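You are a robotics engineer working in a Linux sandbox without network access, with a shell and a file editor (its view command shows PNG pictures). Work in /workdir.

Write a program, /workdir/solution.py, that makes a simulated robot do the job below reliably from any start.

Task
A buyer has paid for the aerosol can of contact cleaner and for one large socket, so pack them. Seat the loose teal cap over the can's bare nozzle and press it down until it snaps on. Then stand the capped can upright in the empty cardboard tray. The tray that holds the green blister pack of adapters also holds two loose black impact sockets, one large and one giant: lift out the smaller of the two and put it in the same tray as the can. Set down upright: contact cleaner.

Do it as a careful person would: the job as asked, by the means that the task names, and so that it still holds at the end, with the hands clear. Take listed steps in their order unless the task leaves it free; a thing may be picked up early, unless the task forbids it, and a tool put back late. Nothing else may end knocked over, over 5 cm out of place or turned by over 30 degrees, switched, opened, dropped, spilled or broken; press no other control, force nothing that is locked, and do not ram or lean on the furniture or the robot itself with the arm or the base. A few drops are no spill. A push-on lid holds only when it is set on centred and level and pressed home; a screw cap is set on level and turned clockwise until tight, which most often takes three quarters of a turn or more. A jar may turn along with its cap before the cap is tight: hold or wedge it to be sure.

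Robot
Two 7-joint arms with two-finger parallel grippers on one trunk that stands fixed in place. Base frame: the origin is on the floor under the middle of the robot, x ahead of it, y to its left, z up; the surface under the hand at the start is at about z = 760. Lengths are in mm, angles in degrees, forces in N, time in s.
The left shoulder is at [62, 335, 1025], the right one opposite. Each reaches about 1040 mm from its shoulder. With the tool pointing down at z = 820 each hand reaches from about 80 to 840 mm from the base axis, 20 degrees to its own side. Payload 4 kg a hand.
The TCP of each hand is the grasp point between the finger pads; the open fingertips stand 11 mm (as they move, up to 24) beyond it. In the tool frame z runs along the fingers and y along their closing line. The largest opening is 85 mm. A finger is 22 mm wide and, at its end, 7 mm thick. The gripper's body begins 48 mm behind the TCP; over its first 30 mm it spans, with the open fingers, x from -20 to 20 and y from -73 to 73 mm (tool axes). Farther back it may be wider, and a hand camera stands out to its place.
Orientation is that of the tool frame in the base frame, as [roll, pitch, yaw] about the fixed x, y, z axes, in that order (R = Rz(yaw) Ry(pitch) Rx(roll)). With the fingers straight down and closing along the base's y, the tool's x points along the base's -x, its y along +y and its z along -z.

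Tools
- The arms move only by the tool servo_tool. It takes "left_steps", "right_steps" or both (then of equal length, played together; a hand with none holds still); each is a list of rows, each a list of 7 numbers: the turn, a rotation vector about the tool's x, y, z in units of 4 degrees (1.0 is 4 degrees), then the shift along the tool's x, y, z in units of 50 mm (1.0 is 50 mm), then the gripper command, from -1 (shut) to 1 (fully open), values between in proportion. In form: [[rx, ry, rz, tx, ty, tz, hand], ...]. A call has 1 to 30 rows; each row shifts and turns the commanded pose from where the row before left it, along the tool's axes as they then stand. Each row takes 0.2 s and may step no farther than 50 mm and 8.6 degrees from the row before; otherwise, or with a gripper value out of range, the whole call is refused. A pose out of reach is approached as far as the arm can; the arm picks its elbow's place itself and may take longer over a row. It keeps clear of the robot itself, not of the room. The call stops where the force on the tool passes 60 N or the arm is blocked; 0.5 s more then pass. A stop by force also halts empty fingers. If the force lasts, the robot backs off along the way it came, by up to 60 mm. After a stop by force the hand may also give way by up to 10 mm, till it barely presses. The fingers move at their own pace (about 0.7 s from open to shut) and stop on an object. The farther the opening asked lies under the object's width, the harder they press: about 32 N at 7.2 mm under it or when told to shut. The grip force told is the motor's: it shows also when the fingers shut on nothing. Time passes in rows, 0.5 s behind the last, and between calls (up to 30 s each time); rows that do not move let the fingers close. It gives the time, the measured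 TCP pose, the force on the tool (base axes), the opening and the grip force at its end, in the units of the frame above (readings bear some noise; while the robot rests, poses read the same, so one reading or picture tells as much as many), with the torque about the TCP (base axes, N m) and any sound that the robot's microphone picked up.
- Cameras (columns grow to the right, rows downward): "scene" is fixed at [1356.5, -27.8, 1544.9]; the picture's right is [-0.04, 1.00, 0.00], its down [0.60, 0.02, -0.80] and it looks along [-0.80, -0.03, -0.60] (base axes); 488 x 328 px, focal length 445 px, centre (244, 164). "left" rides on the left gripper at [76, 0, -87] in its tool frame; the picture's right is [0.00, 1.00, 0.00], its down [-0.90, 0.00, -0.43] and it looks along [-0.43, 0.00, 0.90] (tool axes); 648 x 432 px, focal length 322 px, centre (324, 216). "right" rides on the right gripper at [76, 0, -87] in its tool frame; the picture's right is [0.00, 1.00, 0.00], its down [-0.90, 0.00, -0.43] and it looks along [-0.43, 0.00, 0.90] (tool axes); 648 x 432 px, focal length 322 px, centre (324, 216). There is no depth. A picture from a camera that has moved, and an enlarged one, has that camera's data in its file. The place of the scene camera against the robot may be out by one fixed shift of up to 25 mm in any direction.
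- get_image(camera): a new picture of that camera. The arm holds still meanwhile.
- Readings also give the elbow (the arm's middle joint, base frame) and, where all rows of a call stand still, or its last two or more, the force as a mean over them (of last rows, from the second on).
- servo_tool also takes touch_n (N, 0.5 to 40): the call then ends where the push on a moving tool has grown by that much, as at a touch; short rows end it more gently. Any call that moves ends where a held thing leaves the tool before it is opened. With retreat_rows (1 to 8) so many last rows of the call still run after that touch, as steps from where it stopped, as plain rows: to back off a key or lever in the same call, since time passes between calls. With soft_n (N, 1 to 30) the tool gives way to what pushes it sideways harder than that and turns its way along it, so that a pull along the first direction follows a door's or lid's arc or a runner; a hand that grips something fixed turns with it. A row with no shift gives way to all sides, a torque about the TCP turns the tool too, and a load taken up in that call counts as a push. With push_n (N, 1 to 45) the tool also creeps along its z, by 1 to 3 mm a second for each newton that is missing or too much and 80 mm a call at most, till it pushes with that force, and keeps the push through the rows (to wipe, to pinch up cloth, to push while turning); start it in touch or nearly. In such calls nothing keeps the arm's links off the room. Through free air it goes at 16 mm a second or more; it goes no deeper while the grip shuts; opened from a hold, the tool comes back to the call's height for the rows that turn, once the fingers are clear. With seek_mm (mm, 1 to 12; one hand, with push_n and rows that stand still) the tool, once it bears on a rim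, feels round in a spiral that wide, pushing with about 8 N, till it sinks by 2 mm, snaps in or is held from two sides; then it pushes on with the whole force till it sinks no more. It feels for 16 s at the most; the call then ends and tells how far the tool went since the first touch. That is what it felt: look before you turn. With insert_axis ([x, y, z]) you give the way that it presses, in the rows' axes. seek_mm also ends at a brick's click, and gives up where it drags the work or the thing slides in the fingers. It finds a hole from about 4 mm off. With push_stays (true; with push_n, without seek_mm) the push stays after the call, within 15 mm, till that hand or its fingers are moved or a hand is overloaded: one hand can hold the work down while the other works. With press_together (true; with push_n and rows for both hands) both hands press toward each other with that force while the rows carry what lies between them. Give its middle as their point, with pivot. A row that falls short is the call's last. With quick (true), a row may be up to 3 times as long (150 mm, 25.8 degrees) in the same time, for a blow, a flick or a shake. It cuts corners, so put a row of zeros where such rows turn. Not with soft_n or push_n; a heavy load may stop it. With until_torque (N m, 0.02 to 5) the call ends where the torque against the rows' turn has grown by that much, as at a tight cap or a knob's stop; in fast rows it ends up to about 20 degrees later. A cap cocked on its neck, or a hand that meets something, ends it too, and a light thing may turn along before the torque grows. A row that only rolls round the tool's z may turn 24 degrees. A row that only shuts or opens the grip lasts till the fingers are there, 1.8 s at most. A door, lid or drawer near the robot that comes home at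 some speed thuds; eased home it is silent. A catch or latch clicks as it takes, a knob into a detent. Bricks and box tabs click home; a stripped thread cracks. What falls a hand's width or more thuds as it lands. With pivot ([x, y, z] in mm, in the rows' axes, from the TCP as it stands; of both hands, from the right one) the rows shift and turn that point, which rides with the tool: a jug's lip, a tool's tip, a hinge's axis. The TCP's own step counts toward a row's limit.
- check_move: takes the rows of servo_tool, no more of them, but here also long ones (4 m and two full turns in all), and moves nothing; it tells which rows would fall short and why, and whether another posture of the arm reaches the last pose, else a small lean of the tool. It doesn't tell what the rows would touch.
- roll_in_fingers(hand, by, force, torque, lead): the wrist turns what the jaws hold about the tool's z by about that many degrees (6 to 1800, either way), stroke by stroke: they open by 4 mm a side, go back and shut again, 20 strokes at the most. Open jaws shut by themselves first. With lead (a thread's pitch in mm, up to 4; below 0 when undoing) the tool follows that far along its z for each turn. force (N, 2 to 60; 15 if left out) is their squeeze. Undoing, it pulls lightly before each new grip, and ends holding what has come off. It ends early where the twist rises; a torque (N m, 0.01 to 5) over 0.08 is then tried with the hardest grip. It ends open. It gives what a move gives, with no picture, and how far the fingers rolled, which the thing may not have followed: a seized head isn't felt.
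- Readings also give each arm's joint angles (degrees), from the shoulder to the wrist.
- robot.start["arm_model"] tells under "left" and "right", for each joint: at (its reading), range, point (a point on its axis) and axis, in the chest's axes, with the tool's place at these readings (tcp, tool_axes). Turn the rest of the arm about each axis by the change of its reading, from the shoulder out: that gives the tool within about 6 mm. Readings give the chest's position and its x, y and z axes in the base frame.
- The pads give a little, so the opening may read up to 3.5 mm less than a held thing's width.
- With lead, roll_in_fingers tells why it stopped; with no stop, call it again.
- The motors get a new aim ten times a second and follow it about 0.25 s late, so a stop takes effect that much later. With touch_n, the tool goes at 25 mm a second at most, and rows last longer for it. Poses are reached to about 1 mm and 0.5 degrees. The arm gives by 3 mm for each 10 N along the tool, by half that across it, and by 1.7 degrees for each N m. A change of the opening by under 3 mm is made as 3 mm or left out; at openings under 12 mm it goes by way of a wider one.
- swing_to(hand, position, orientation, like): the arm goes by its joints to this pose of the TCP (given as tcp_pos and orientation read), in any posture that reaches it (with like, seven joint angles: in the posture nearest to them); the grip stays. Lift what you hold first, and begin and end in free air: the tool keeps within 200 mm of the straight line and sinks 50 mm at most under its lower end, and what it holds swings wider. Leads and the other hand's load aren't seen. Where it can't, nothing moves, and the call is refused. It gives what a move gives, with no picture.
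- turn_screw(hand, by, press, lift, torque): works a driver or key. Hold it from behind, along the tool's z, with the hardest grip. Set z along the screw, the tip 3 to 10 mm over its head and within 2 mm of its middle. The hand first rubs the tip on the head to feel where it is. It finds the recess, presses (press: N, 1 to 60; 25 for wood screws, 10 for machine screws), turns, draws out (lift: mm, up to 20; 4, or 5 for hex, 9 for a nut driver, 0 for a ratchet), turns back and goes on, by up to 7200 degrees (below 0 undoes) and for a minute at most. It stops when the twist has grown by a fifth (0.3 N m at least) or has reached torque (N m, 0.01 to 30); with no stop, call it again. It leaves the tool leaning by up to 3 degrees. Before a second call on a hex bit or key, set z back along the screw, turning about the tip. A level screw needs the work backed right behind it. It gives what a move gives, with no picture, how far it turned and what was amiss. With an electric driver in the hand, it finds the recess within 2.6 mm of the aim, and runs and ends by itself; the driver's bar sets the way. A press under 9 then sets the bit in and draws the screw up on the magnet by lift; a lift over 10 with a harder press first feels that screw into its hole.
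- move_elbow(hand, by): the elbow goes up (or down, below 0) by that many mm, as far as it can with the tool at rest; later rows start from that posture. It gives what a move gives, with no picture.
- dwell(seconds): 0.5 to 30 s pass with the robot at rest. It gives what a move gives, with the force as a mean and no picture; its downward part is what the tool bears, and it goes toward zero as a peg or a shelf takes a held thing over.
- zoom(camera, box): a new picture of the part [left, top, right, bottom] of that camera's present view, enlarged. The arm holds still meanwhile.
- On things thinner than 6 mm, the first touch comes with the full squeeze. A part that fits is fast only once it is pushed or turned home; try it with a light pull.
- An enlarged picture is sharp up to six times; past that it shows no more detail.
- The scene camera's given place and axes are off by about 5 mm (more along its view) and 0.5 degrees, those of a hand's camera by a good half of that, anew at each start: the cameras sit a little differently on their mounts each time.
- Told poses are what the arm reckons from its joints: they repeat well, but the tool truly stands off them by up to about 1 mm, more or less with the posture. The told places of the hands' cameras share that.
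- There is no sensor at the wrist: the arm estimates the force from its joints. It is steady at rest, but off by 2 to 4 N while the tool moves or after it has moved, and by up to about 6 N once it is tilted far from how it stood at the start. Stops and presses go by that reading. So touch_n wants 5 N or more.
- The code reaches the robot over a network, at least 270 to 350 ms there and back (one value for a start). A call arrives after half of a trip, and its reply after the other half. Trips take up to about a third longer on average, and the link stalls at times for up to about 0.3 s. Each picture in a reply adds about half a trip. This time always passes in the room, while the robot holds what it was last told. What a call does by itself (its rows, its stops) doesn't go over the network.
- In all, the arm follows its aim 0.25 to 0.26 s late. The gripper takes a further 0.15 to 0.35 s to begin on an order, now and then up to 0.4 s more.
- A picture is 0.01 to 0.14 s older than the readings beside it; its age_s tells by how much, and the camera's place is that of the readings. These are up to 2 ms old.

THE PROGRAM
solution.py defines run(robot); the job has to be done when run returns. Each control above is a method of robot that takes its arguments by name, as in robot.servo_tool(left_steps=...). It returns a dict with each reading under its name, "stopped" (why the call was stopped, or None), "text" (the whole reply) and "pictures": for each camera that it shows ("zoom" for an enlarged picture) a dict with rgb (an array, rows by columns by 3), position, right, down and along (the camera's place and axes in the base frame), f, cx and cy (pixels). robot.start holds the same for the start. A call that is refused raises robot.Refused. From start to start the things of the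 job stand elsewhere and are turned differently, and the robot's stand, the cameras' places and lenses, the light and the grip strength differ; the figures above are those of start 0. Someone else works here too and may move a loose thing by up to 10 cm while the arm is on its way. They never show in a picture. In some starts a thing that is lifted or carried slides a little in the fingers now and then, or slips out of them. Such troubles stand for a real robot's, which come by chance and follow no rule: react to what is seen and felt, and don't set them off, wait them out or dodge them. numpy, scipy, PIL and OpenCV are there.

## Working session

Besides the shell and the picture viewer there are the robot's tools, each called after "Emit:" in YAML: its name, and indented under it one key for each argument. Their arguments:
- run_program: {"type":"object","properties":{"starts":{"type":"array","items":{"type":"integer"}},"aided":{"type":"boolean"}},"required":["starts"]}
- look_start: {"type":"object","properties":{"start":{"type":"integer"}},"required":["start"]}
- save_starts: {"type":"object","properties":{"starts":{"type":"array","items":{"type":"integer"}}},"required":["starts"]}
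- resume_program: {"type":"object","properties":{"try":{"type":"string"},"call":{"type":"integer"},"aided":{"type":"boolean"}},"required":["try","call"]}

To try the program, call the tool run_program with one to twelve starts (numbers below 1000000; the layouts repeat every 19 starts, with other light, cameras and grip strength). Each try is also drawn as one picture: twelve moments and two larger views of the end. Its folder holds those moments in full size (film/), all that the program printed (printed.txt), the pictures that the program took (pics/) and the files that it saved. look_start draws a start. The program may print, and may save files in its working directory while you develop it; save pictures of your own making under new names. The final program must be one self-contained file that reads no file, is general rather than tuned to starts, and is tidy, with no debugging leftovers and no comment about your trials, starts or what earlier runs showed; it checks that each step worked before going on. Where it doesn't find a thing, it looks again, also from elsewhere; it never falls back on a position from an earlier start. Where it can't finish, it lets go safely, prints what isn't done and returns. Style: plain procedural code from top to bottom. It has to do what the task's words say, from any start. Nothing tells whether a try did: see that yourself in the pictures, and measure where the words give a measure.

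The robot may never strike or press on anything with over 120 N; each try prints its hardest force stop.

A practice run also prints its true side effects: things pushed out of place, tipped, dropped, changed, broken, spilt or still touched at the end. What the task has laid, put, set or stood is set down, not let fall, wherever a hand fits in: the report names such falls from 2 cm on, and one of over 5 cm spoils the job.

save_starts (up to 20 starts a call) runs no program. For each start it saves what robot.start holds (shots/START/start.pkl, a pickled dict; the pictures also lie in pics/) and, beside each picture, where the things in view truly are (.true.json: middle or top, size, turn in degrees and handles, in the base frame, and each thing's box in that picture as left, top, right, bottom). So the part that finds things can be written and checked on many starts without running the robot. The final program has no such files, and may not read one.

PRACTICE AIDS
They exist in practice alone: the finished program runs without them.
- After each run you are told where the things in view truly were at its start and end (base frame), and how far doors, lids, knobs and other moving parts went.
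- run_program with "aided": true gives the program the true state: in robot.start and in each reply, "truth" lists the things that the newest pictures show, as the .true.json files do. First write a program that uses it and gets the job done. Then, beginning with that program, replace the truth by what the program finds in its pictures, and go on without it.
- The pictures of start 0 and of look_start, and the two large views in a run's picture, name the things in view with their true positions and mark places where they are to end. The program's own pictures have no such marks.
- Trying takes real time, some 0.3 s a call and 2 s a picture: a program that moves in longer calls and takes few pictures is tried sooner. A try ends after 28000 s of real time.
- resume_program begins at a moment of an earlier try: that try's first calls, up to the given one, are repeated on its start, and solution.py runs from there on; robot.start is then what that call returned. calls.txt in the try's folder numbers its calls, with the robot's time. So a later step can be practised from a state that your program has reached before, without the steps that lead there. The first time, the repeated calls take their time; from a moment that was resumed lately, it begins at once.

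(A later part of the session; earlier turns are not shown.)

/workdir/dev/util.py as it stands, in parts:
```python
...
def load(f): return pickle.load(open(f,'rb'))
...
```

View /workdir/dev/t.png

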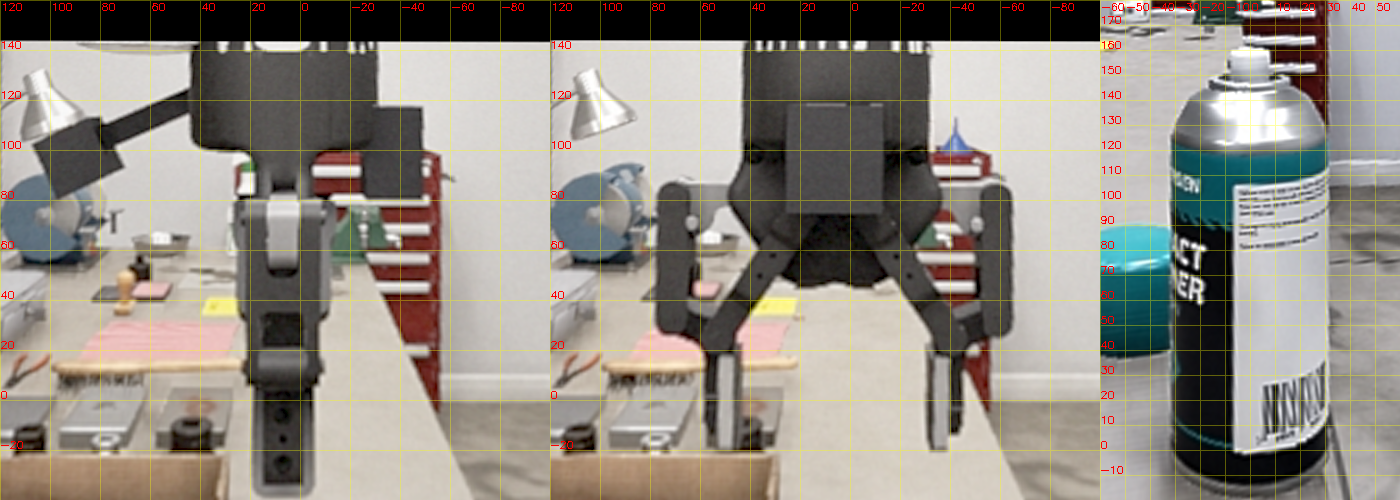

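```bash
cd /workdir && ls -la . dev runs && cat dev/lib.py && cat dev/util.py && cat dev/tile.py
```

```text
.:
total 36
drwxr-xr-x  7 agent agent 4096 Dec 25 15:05 .
drwxr-xr-x 22 root  root  4096 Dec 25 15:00 ..
drwxr-xr-x  2 agent agent 4096 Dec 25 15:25 dev
drwxr-xr-x  2 agent agent 4096 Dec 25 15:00 pics
drwxr-xr-x 19 agent agent 4096 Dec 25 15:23 runs
drwxr-xr-x 21 agent agent 4096 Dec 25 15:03 shots
-rw-r--r--  1 agent agent 5732 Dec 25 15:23 solution.py
drwxr-xr-x  3 agent agent 4096 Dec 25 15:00 start0

dev:
total 16704
drwxr-xr-x 2 agent agent    4096 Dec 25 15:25 .
drwxr-xr-x 7 agent agent    4096 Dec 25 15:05 ..
-rw-r--r-- 1 agent agent    6885 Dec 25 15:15 aided.py
-rw-r--r-- 1 agent agent    2088 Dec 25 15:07 base.py
-rw-r--r-- 1 agent agent     682 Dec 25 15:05 kin.py
-rw-r--r-- 1 agent agent    3220 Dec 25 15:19 lib.py
-rw-r--r-- 1 agent agent 5320051 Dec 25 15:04 m_left.png
-rw-r--r-- 1 agent agent 4667900 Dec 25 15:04 m_right.png
-rw-r--r-- 1 agent agent 6114285 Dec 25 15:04 m_scene.png
-rw-r--r-- 1 agent agent     450 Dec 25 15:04 mont.py
-rw-r--r-- 1 agent agent     544 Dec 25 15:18 slips.py
-rw-r--r-- 1 agent agent  947826 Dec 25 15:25 t.png
-rw-r--r-- 1 agent agent    1028 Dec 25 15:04 tab.py
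-rw-r--r-- 1 agent agent     597 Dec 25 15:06 tile.py
-rw-r--r-- 1 agent agent    1210 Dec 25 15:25 util.py

runs:
total 76
drwxr-xr-x 19 agent agent 4096 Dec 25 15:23 .
drwxr-xr-x  7 agent agent 4096 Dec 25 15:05 ..
drwxr-xr-x  4 agent agent 4096 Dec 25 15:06 002_start0
drwxr-xr-x  4 agent agent 4096 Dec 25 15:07 003_start0
drwxr-xr-x  4 agent agent 4096 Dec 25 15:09 004_start0
drwxr-xr-x  4 agent agent 4096 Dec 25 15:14 005_start0
drwxr-xr-x  4 agent agent 4096 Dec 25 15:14 005_start1
drwxr-xr-x  4 agent agent 4096 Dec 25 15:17 006_start10
drwxr-xr-x  4 agent agent 4096 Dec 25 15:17 006_start11
drwxr-xr-x  4 agent agent 4096 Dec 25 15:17 006_start2
drwxr-xr-x  4 agent agent 4096 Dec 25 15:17 006_start3
drwxr-xr-x  4 agent agent 4096 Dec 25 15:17 006_start4
drwxr-xr-x  4 agent agent 4096 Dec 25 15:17 006_start5
drwxr-xr-x  4 agent agent 4096 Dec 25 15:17 006_start6
drwxr-xr-x  4 agent agent 4096 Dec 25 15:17 006_start7
drwxr-xr-x  4 agent agent 4096 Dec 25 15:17 006_start8
drwxr-xr-x  4 agent agent 4096 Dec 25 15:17 006_start9
drwxr-xr-x  3 agent agent 4096 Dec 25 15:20 007_start9
drwxr-xr-x  4 agent agent 4096 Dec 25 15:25 008_start13
import numpy as np, pickle
from scipy.spatial.transform import Rotation as Rot
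SH={'left':np.array([62.,335,1025]),'right':np.array([62.,-330,1025])}
LOG=open('log.txt','w')
import builtins
def print(*a,**k): builtins.print(*a,**k,file=LOG,flush=True)
st={'n':0,'g':{'left':85,'right':85}}
def pose(h):
    r=st['r']
    return np.array(r[h+'_tcp_pos'],float), Rot.from_euler('xyz',r[h+'_orientation'],degrees=True).as_matrix()
def ori(yaw=0,tilt=0):
    # yaw: direction of the camera from the tcp; tilt: fingers lean that way
    return Rot.from_euler('z',yaw,degrees=True).as_matrix()@Rot.from_euler('y',-tilt,degrees=True).as_matrix()@np.diag([1.,-1,-1])
def heading(h,p): return np.degrees(np.arctan2(p[1]-SH[h][1],p[0]-SH[h][0]))
def rows(p0,R0,p1,R1,g,step=40,turn=8):
    rv=Rot.from_matrix(R0.T@R1).as_rotvec()
    n=int(max(1,np.ceil(np.linalg.norm(p1-p0)/step),np.ceil(np.degrees(np.linalg.norm(rv))/turn)))
    out=[];R=R0
    for k in range(n):
        out.append([*(np.degrees(rv)/n/4),*(R.T@(p1-p0)/n/50),g])
        R=R@Rot.from_rotvec(rv/n).as_matrix()
    return [[float(v) for v in r] for r in out]
def G(mm): return float(np.clip(mm/42.5-1,-1,1))
def servo(h,rs,**k):
    robot=st['robot']
    for i in range(0,len(rs),30):
        r=st['r']=robot.servo_tool(**{h+'_steps':rs[i:i+30]},**k)
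        if r['stopped']: break
    print('   t',r['clock'],r[h+'_tcp_pos'],'F',r[h+'_wrist_force'],'gap',r[h+'_finger_gap'],r[h+'_grasp_force'],'J',np.round(r[h+'_joint angles']).astype(int),'el',int(r[h+'_elbow'][2]),(r['stopped'] or '')[:110],r.get('heard',''))
    return r
def go(h,p,R=None,step=40,**k):
    p0,R0=pose(h); p=np.array(p,float)
    if R is None: R=R0
    print('go',h,np.round(p,1),end='')
    return servo(h,rows(p0,R0,p,R,G(st['g'][h]),step),**k)
def grip(h,mm,n=1):
    print('grip',h,mm,end=''); st['g'][h]=mm
    return servo(h,[[0,0,0,0,0,0,G(mm)]]*n)
K={'lid':'lid','contact cleaner can':'can','large impact socket':'sock','sold tray':'tray','giant impact socket':'giant','heavy socket tray':'heavy'}
T={}
def upd(truth):
    for t in truth:
        n=K.get(t['name'])
        if n:
            c=np.array(t.get('centre',t.get('top')))
            if n=='tray': c[2]=764
            if n in T and np.linalg.norm(c-T[n]['c'])>2.5: print('      MOVED',n,T[n]['c'],'->',c,'tilt',t.get('tilt'),'yaw',t['yaw'])
            T[n]=dict(t,c=c)
def shot(c,tag):
    r=st['robot'].get_image(camera=c)
    st['n']+=1
    upd(r.get('truth',[]))
    pickle.dump(dict(pic=r['pictures'][c],truth=r.get('truth'),T=T,cam=c,r={k:v for k,v in st['r'].items() if k not in('pictures',)}),open('s%02d_%s.pkl'%(st['n'],tag),'wb'))
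def swing(h,p,R,like):
    r=st['r']=st['robot'].swing_to(hand=h,position=[float(v) for v in p],orientation=[float(v) for v in Rot.from_matrix(R).as_euler('xyz',degrees=True)],like=like)
    print('swing',h,r['clock'],r[h+'_tcp_pos'],r[h+'_joint angles'],r[h+'_elbow'],r['stopped'])
def xy(n,z): return np.array([*T[n]['c'][:2],z])
def hover(h,n,z,R,tag,off=(0,0,0)):
    for k in range(4):
        p=xy(n,z); go(h,p+off,R); shot(h,tag)
        if np.linalg.norm(xy(n,z)-p)<4: return
def held(h): return st['r'][h+'_finger_gap']>st['g'][h]+1.5 and st['r'][h+'_grasp_force']>3
import pickle,glob,numpy as np,cv2
from scipy.spatial.transform import Rotation as Rot
def load(f): return pickle.load(open(f,'rb'))
def proj(pic,P):
    d=np.asarray(P,float)-pic['position']; z=d@pic['along']
    return np.stack([pic['cx']+pic['f']*(d@pic['right'])/z,pic['cy']+pic['f']*(d@pic['down'])/z],-1)
def plane(pic,o,ex,ey,w,h,s):
    u,v=np.meshgrid(np.arange(0,w,s),np.arange(0,h,s))
    P=np.array(o,float)+u[...,None]*np.array(ex,float)+v[...,None]*np.array(ey,float)
    q=(proj(pic,P)-0.5).astype(np.float32)
    return cv2.remap(np.ascontiguousarray(pic['rgb'][:,:,::-1]),q[...,0],q[...,1],cv2.INTER_CUBIC)
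def grid(im,s,step,x0,y0,sx=1,sy=1):
    im=im.copy(); ov=im.copy()
    for k in range(0,int(im.shape[1]*s),step):
        cv2.line(ov,(int(k/s),0),(int(k/s),9999),(0,255,255),1); cv2.putText(im,str(x0+sx*k),(int(k/s)+1,10),0,.35,(0,0,255),1);cv2.putText(ov,str(x0+sx*k),(int(k/s)+1,10),0,.35,(0,0,255),1)
    for k in range(0,int(im.shape[0]*s),step):
        cv2.line(ov,(0,int(k/s)),(9999,int(k/s)),(0,255,255),1); cv2.putText(im,str(y0+sy*k),(0,int(k/s)-2),0,.35,(0,0,255),1);cv2.putText(ov,str(y0+sy*k),(0,int(k/s)-2),0,.35,(0,0,255),1)
    return cv2.addWeighted(im,.65,ov,.35,0)
import sys,cv2,numpy as np,os
out=sys.argv[1]; n=int(sys.argv[2]); fs=sys.argv[3:]
W=int(os.environ.get('W',648)); H=W*2//3
ims=[]
for f in fs:
    im=cv2.imread(f); s=min(W/im.shape[1],H/im.shape[0]); im=cv2.resize(im,None,fx=s,fy=s,interpolation=cv2.INTER_AREA if s<1 else cv2.INTER_CUBIC)
    c=np.zeros((H,W,3),np.uint8); c[:min(H,im.shape[0]),:min(W,im.shape[1])]=im[:H,:W]
    cv2.putText(c,'/'.join(f.split('/')[-3::2])[-40:],(3,14),0,0.45,(0,255,255),1); ims.append(c)
while len(ims)%n: ims.append(ims[0]*0)
cv2.imwrite(out,np.vstack([np.hstack(ims[i:i+n]) for i in range(0,len(ims),n)]))
```

```bash
cd /workdir && cat dev/aided.py && cat solution.py
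```

```text
import numpy as np, pickle
from scipy.spatial.transform import Rotation as Rot
SH={'left':np.array([62.,335,1025]),'right':np.array([62.,-330,1025])}
LOG=open('log.txt','w')
import builtins
def print(*a,**k): builtins.print(*a,**k,file=LOG,flush=True)
st={'n':0,'g':{'left':85,'right':85}}
def pose(h):
    r=st['r']
    return np.array(r[h+'_tcp_pos'],float), Rot.from_euler('xyz',r[h+'_orientation'],degrees=True).as_matrix()
def ori(yaw=0,tilt=0):
    # yaw: direction of the camera from the tcp; tilt: fingers lean that way
    return Rot.from_euler('z',yaw,degrees=True).as_matrix()@Rot.from_euler('y',-tilt,degrees=True).as_matrix()@np.diag([1.,-1,-1])
def heading(h,p): return np.degrees(np.arctan2(p[1]-SH[h][1],p[0]-SH[h][0]))
def rows(p0,R0,p1,R1,g,step=40,turn=8):
    rv=Rot.from_matrix(R0.T@R1).as_rotvec()
    n=int(max(1,np.ceil(np.linalg.norm(p1-p0)/step),np.ceil(np.degrees(np.linalg.norm(rv))/turn)))
    out=[];R=R0
    for k in range(n):
        out.append([*(np.degrees(rv)/n/4),*(R.T@(p1-p0)/n/50),g])
        R=R@Rot.from_rotvec(rv/n).as_matrix()
    return [[float(v) for v in r] for r in out]
def G(mm): return float(np.clip(mm/42.5-1,-1,1))
def servo(h,rs,**k):
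    robot=st['robot']
    for i in range(0,len(rs),30):
        r=st['r']=robot.servo_tool(**{h+'_steps':rs[i:i+30]},**k)
        if r['stopped']: break
    print('   t',r['clock'],r[h+'_tcp_pos'],'F',r[h+'_wrist_force'],'gap',r[h+'_finger_gap'],r[h+'_grasp_force'],'J',np.round(r[h+'_joint angles']).astype(int),'el',int(r[h+'_elbow'][2]),(r['stopped'] or '')[:110],r.get('heard',''))
    return r
def go(h,p,R=None,step=40,**k):
    p0,R0=pose(h); p=np.array(p,float)
    if R is None: R=R0
    print('go',h,np.round(p,1),end='')
    return servo(h,rows(p0,R0,p,R,G(st['g'][h]),step),**k)
def grip(h,mm,n=1):
    print('grip',h,mm,end=''); st['g'][h]=mm
    return servo(h,[[0,0,0,0,0,0,G(mm)]]*n)
K={'lid':'lid','contact cleaner can':'can','large impact socket':'sock','sold tray':'tray','giant impact socket':'giant','heavy socket tray':'heavy'}
T={}
def upd(truth):
    for t in truth:
        n=K.get(t['name'])
        if n:
            c=np.array(t.get('centre',t.get('top')))
            if n=='tray': c[2]=764
            if n in T and np.linalg.norm(c-T[n]['c'])>2.5: print('      MOVED',n,T[n]['c'],'->',c,'tilt',t.get('tilt'),'yaw',t['yaw'])
            T[n]=dict(t,c=c)
def shot(c,tag):
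    r=st['robot'].get_image(camera=c)
    st['n']+=1
    upd(r.get('truth',[]))
    pickle.dump(dict(pic=r['pictures'][c],truth=r.get('truth'),T=T,cam=c,r={k:v for k,v in st['r'].items() if k not in('pictures',)}),open('s%02d_%s.pkl'%(st['n'],tag),'wb'))
def swing(h,p,R,like):
    r=st['r']=st['robot'].swing_to(hand=h,position=[float(v) for v in p],orientation=[float(v) for v in Rot.from_matrix(R).as_euler('xyz',degrees=True)],like=like)
    print('swing',h,r['clock'],r[h+'_tcp_pos'],r[h+'_joint angles'],r[h+'_elbow'],r['stopped'])
def xy(n,z): return np.array([*T[n]['c'][:2],z])
def hover(h,n,z,R,tag,off=(0,0,0)):
    for k in range(4):
        p=xy(n,z); go(h,p+off,R); shot(h,tag)
        if np.linalg.norm(xy(n,z)-p)<4: return
def held(h): return st['r'][h+'_finger_gap']>st['g'][h]+1.5 and st['r'][h+'_grasp_force']>3
def run(robot):
    st['robot']=robot; st['r']=robot.start; upd(robot.start['truth'])
    swing('left',[520,290,1100],ori(0,25),[5,10,0,80,0,65,0])
    swing('right',[500,-280,1100],ori(0,25),[-5,10,0,80,0,65,0])
    shot('left','surveyL'); shot('right','surveyR')
    go('right',[720,-300,1100],ori(0,25)); shot('right','surveyT')
    h='right'
    for attempt in range(3):
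        d=T['lid']['c']-T['can']['c']; hd=heading(h,T['lid']['c'])
        yaw=hd+np.clip((np.degrees(np.arctan2(d[1],d[0]))-hd+180)%360-180,-130,130)
        if np.linalg.norm(d[:2])>170: yaw=hd
        R=ori(yaw)
        hover(h,'lid',980,R,'cap_hi'); hover(h,'lid',850,R,'cap_lo')
        go(h,xy('lid',797),R,step=25); grip(h,60)
        go(h,xy('lid',815),R,step=20); shot(h,'cap_held')
        if not held(h): grip(h,85); go(h,xy('lid',980),R); continue
        go(h,xy('lid',985),R); 
        R=ori(heading(h,T['can']['c']))
        hover(h,'can',985,R,'can_off',-45*R[:,0]); hover(h,'can',975,R,'can_over')
        if not held(h): grip(h,85); shot(h,'lost'); shot('scene','lost'); continue
        off=pose(h)[0]-T['lid']['c']; off[2]=0; print('off',off)
        go(h,xy('can',942)+off,R,step=20); grip(h,56)
        r=go(h,xy('can',915)+off,R,step=2,touch_n=28)
        grip(h,85); go(h,xy('can',1000),R); shot(h,'capped')
        if 'snap' in r.get('heard',''): break
    tray=T['tray']['c']
    for attempt in range(3):
        R=ori(heading(h,T['can']['c']),25)
        hover(h,'can',990,R,'capped_tilt')
        go(h,xy('can',906),R,step=25); grip(h,50)
        go(h,xy('can',925),R,step=20); shot(h,'can_held')
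        go(h,xy('can',985),R)
        if not held(h): grip(h,85); shot(h,'lost'); shot('scene','lost'); continue
        R=ori(heading(h,tray),25)
        hover(h,'tray',985,R,'can_tray',(20,0,0))
        if not held(h): grip(h,85); shot(h,'lost'); shot('scene','lost'); continue
        go(h,xy('tray',930)+[20,0,0],R); go(h,xy('tray',890)+[20,0,0],R,step=3,touch_n=6)
        grip(h,85); go(h,pose(h)[0]+[0,0,90],R); shot(h,'can_set'); break
    go(h,[450,-480,1050],ori(-15,10))
    h='left'
    relay=np.array([T['heavy']['c'][0]-110,T['heavy']['c'][1]-215,0])
    for attempt in range(3):
        R=ori(-60)
        hover(h,'sock',1000,ori(0,15),'sock_hi'); 
        grip(h,74); hover(h,'sock',880,R,'sock_lo')
        go(h,xy('sock',808),R,step=20,touch_n=10); grip(h,40)
        go(h,xy('sock',830),R,step=20); shot(h,'sock_held')
        go(h,xy('sock',950),R)
        if not held(h): grip(h,85); shot(h,'lost'); shot('scene','lost'); continue
        R=ori(-45)
        go(h,relay+[0,0,950],R); shot(h,'sock_relay')
        if not held(h): grip(h,85); shot(h,'lost'); shot('scene','lost'); return
        go(h,relay+[0,0,825],R); go(h,relay+[0,0,785],R,step=3,touch_n=6)
        grip(h,85); go(h,relay+[0,0,900],R); shot(h,'sock_put'); go(h,relay+[0,0,1000],R); break
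    go(h,[450,200,1080],ori(-15,10))
    h='right'
    for attempt in range(3):
        R=ori(heading(h,T['sock']['c']),25)
        hover(h,'sock',1000,R,'sock2_hi');hover(h,'sock',870,R,'sock2_lo')
        go(h,xy('sock',797),R,step=20); grip(h,40)
        go(h,xy('sock',815),R,step=20); shot(h,'sock2_held')
        go(h,xy('sock',880),R)
        if not held(h): grip(h,85); shot(h,'lost'); shot('scene','lost'); continue
        R=ori(heading(h,tray),25)
        hover(h,'tray',880,R,'sock_tray',(-85,0,0))
        if not held(h): grip(h,85); shot(h,'lost'); shot('scene','lost'); continue
        go(h,xy('tray',820)+[-85,0,0],R); go(h,xy('tray',780)+[-85,0,0],R,step=3,touch_n=6)
        grip(h,85); go(h,pose(h)[0]+[-30,0,90],R); go(h,pose(h)[0]+[0,0,170],R); shot(h,'end'); break
import numpy as np, pickle
from scipy.spatial.transform import Rotation as Rot
SH={'left':np.array([62.,335,1025]),'right':np.array([62.,-330,1025])}
LOG=open('log.txt','w')
import builtins
def print(*a,**k): builtins.print(*a,**k,file=LOG,flush=True)
st={'n':0,'g':{'left':85,'right':85}}
def pose(h):
    r=st['r']
    return np.array(r[h+'_tcp_pos'],float), Rot.from_euler('xyz',r[h+'_orientation'],degrees=True).as_matrix()
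def ori(yaw=0,tilt=0):
    # yaw: direction of the camera from the tcp; tilt: fingers lean that way
    return Rot.from_euler('z',yaw,degrees=True).as_matrix()@Rot.from_euler('y',-tilt,degrees=True).as_matrix()@np.diag([1.,-1,-1])
def heading(h,p): return np.degrees(np.arctan2(p[1]-SH[h][1],p[0]-SH[h][0]))
def rows(p0,R0,p1,R1,g,step=40,turn=8):
    rv=Rot.from_matrix(R0.T@R1).as_rotvec()
    n=int(max(1,np.ceil(np.linalg.norm(p1-p0)/step),np.ceil(np.degrees(np.linalg.norm(rv))/turn)))
    out=[];R=R0
    for k in range(n):
        out.append([*(np.degrees(rv)/n/4),*(R.T@(p1-p0)/n/50),g])
        R=R@Rot.from_rotvec(rv/n).as_matrix()
    return [[float(v) for v in r] for r in out]
def G(mm): return float(np.clip(mm/42.5-1,-1,1))
def servo(h,rs,**k):
    robot=st['robot']
    for i in range(0,len(rs),30):
        r=st['r']=robot.servo_tool(**{h+'_steps':rs[i:i+30]},**k)
        if r['stopped']: break
    print('   t',r['clock'],r[h+'_tcp_pos'],'F',r[h+'_wrist_force'],'gap',r[h+'_finger_gap'],r[h+'_grasp_force'],'J',np.round(r[h+'_joint angles']).astype(int),'el',int(r[h+'_elbow'][2]),(r['stopped'] or '')[:110],r.get('heard',''))
    return r
def go(h,p,R=None,step=40,**k):
    p0,R0=pose(h); p=np.array(p,float)
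    if R is None: R=R0
    print('go',h,np.round(p,1),end='')
    return servo(h,rows(p0,R0,p,R,G(st['g'][h]),step),**k)
def grip(h,mm,n=1):
    print('grip',h,mm,end=''); st['g'][h]=mm
    return servo(h,[[0,0,0,0,0,0,G(mm)]]*n)
K={'lid':'lid','contact cleaner can':'can','large impact socket':'sock','sold tray':'tray','giant impact socket':'giant','heavy socket tray':'heavy'}
T={}
def upd(truth):
    for t in truth:
        n=K.get(t['name'])
        if n:
            c=np.array(t.get('centre',t.get('top')))
            if n=='tray': c[2]=764
            if n in T and np.linalg.norm(c-T[n]['c'])>2.5: print('      MOVED',n,T[n]['c'],'->',c,'tilt',t.get('tilt'),'yaw',t['yaw'])
            T[n]=dict(t,c=c)
def shot(c,tag):
    r=st['robot'].get_image(camera=c)
    st['n']+=1
    upd(r.get('truth',[]))
    pickle.dump(dict(pic=r['pictures'][c],truth=r.get('truth'),T=T,cam=c,r={k:v for k,v in st['r'].items() if k not in('pictures',)}),open('s%02d_%s.pkl'%(st['n'],tag),'wb'))
def swing(h,p,R,like):
    r=st['r']=st['robot'].swing_to(hand=h,position=[float(v) for v in p],orientation=[float(v) for v in Rot.from_matrix(R).as_euler('xyz',degrees=True)],like=like)
    print('swing',h,r['clock'],r[h+'_tcp_pos'],r[h+'_joint angles'],r[h+'_elbow'],r['stopped'])
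def xy(n,z): return np.array([*T[n]['c'][:2],z])
def hover(h,n,z,R,tag,off=(0,0,0)):
    for k in range(4):
        p=xy(n,z); go(h,p+off,R); shot(h,tag)
        if np.linalg.norm(xy(n,z)-p)<4: return
def held(h): return st['r'][h+'_finger_gap']>st['g'][h]+1.5 and st['r'][h+'_grasp_force']>3
def tr(tag=''):
    t={x['name']:x for x in st['r']['truth']}
    for n in ['contact cleaner can','lid']:
        if n in t: c=t[n]; print('        ',tag,n,c['centre'],c['tilt'],np.round(np.array(c['centre'])-pose('right')[0]))
def zoom(c,tag,box):
    r=st['robot'].zoom(camera=c,box=box); st['n']+=1
    pickle.dump(dict(pic=r['pictures']['zoom'],truth=r.get('truth'),T=T,cam=c,r={k:v for k,v in st['r'].items() if k not in('pictures',)}),open('s%02d_%s.pkl'%(st['n'],tag),'wb'))
def run(robot):
    st['robot']=robot; st['r']=robot.start; upd(robot.start['truth'])
    swing('left',[600,90,1100],ori(-90,50),[0,20,0,70,-60,80,30])
    swing('right',[500,-280,1100],ori(0,25),[-5,10,0,80,0,65,0])
    shot('left','watch'); shot('right','survey')
    h='right'
    # gripper portraits
    go('left',[560,60,1080],ori(-90,85))
    grip(h,74)
    go(h,[560,-200,1040],ori(0)); shot('left','portrait')
    go(h,[560,-200,1040],ori(-90)); shot('left','portrait')
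    grip(h,85)
    go('left',[600,90,1100],ori(-90,50))
    R=ori(-60)
    go(h,xy('lid',980),R); go(h,xy('lid',785),R); grip(h,58); shot(h,'cap_held')
    go(h,xy('lid',985),R); R=ori(20)
    go(h,xy('can',985)-60*R[:,0],R); shot(h,'can_off'); zoom(h,'can_offz',[216,20,432,164]); shot('left','watch')
    for d in [(3,0),(0,5),(-7,0),(0,-9)]:
        shot(h,'x'); off=pose(h)[0]-T['lid']['c']; off[2]=0
        go(h,xy('can',960)+off+[*d,0],R); tr('before %s'%(d,))
        go(h,xy('can',900)+off+[*d,0],R,step=2.5,touch_n=7); tr('after')
        go(h,xy('can',960),R)
    shot(h,'x'); off=pose(h)[0]-T['lid']['c']; off[2]=0
    go(h,xy('can',960)+off+[3,3,0],R); go(h,xy('can',900)+off+[3,3,0],R,step=2.5,touch_n=28); tr('pressed')
    grip(h,85); go(h,xy('can',1000),R); shot(h,'capped')
    R=ori(80,70)
    p=xy('can',850)
    print(robot.check_move(right_steps=rows(*pose(h),p-90*R[:,2]+[0,0,100],R,1,400,60))['text'])
    print(robot.check_move(right_steps=rows(*pose(h),np.array([1100.,-200,900]),ori(0),1,200,60)))
    go(h,p-90*R[:,2]+[0,0,100],R); go(h,p-90*R[:,2],R); shot(h,'can_pre'); shot('left','watch')
    go(h,p-3*R[:,2],R,step=20); tr(); grip(h,50); shot(h,'can_held'); tr()
    go(h,p+[0,0,72],R); shot(h,'can_held'); shot('left','watch'); tr()
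    R=ori(20,70)
    go(h,xy('tray',922)+[30,0,0],R); shot(h,'can_held'); shot('left','watch'); tr()
    go(h,xy('tray',865)+[30,0,0],R); go(h,xy('tray',835)+[30,0,0],R,step=3,touch_n=6); tr()
    grip(h,85); go(h,pose(h)[0]-90*R[:,2],R); shot(h,'can_set'); shot('left','watch'); tr()
```

```bash
cd /workdir && python dev/tile.py dev/t.png 3 start0/pics/000_scene.png start0/pics/000_left.png start0/pics/000_right.png && cat > dev/show.py <<'E'
import sys,cv2,numpy as np,pickle,os
out=sys.argv[1]; n=int(sys.argv[2]); W=int(os.environ.get('W',648)); H=W*2//3
ims=[]
for f in sys.argv[3:]:
    d=pickle.load(open(f,'rb')); im=np.ascontiguousarray(d['pic']['rgb'][:,:,::-1])
    s=min(W/im.shape[1],H/im.shape[0]); im=cv2.resize(im,None,fx=s,fy=s,interpolation=cv2.INTER_AREA if s<1 else cv2.INTER_CUBIC)
    c=np.zeros((H,W,3),np.uint8); c[:im.shape[0],:im.shape[1]]=im[:H,:W]
    cv2.putText(c,f[-36:],(3,14),0,0.45,(0,255,255),1); ims.append(c)
while len(ims)%n: ims.append(ims[0]*0)
cv2.imwrite(out,np.vstack([np.hstack(ims[i:i+n]) for i in range(0,len(ims),n)]))
E
ls runs/008_start13 runs/006_start3; python dev/show.py dev/t2.png 3 runs/008_start13/s*_{watch,survey,cap_held,can_off,can_pre,can_held,can_set}.pkl
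```

```text
runs/006_start3:
calls.txt
film
film.png
log.txt
pics
printed.txt
s01_surveyL.pkl
s02_surveyR.pkl
s03_surveyT.pkl
s04_cap_hi.pkl
s05_cap_lo.pkl
s06_cap_held.pkl
s07_can_off.pkl
s08_can_over.pkl
s09_capped.pkl
s10_capped_tilt.pkl
s11_can_held.pkl
s12_can_tray.pkl
s13_can_set.pkl
s14_sock_hi.pkl
s15_sock_lo.pkl
s16_sock_held.pkl
s17_sock_relay.pkl
s18_sock_put.pkl
s19_sock2_hi.pkl
s20_sock2_lo.pkl
s21_sock2_held.pkl
s22_sock_tray.pkl
s23_end.pkl
solution.py

runs/008_start13:
calls.txt
film
film.png
log.txt
pics
printed.txt
s01_watch.pkl
s02_survey.pkl
s03_portrait.pkl
s04_portrait.pkl
s05_cap_held.pkl
s06_can_off.pkl
s07_can_offz.pkl
s08_watch.pkl
s09_x.pkl
s10_x.pkl
s11_x.pkl
s12_x.pkl
s13_x.pkl
s14_capped.pkl
s15_can_pre.pkl
s16_watch.pkl
s17_can_held.pkl
s18_can_held.pkl
s19_watch.pkl
s20_can_held.pkl
s21_watch.pkl
s22_can_set.pkl
s23_watch.pkl
solution.py
```

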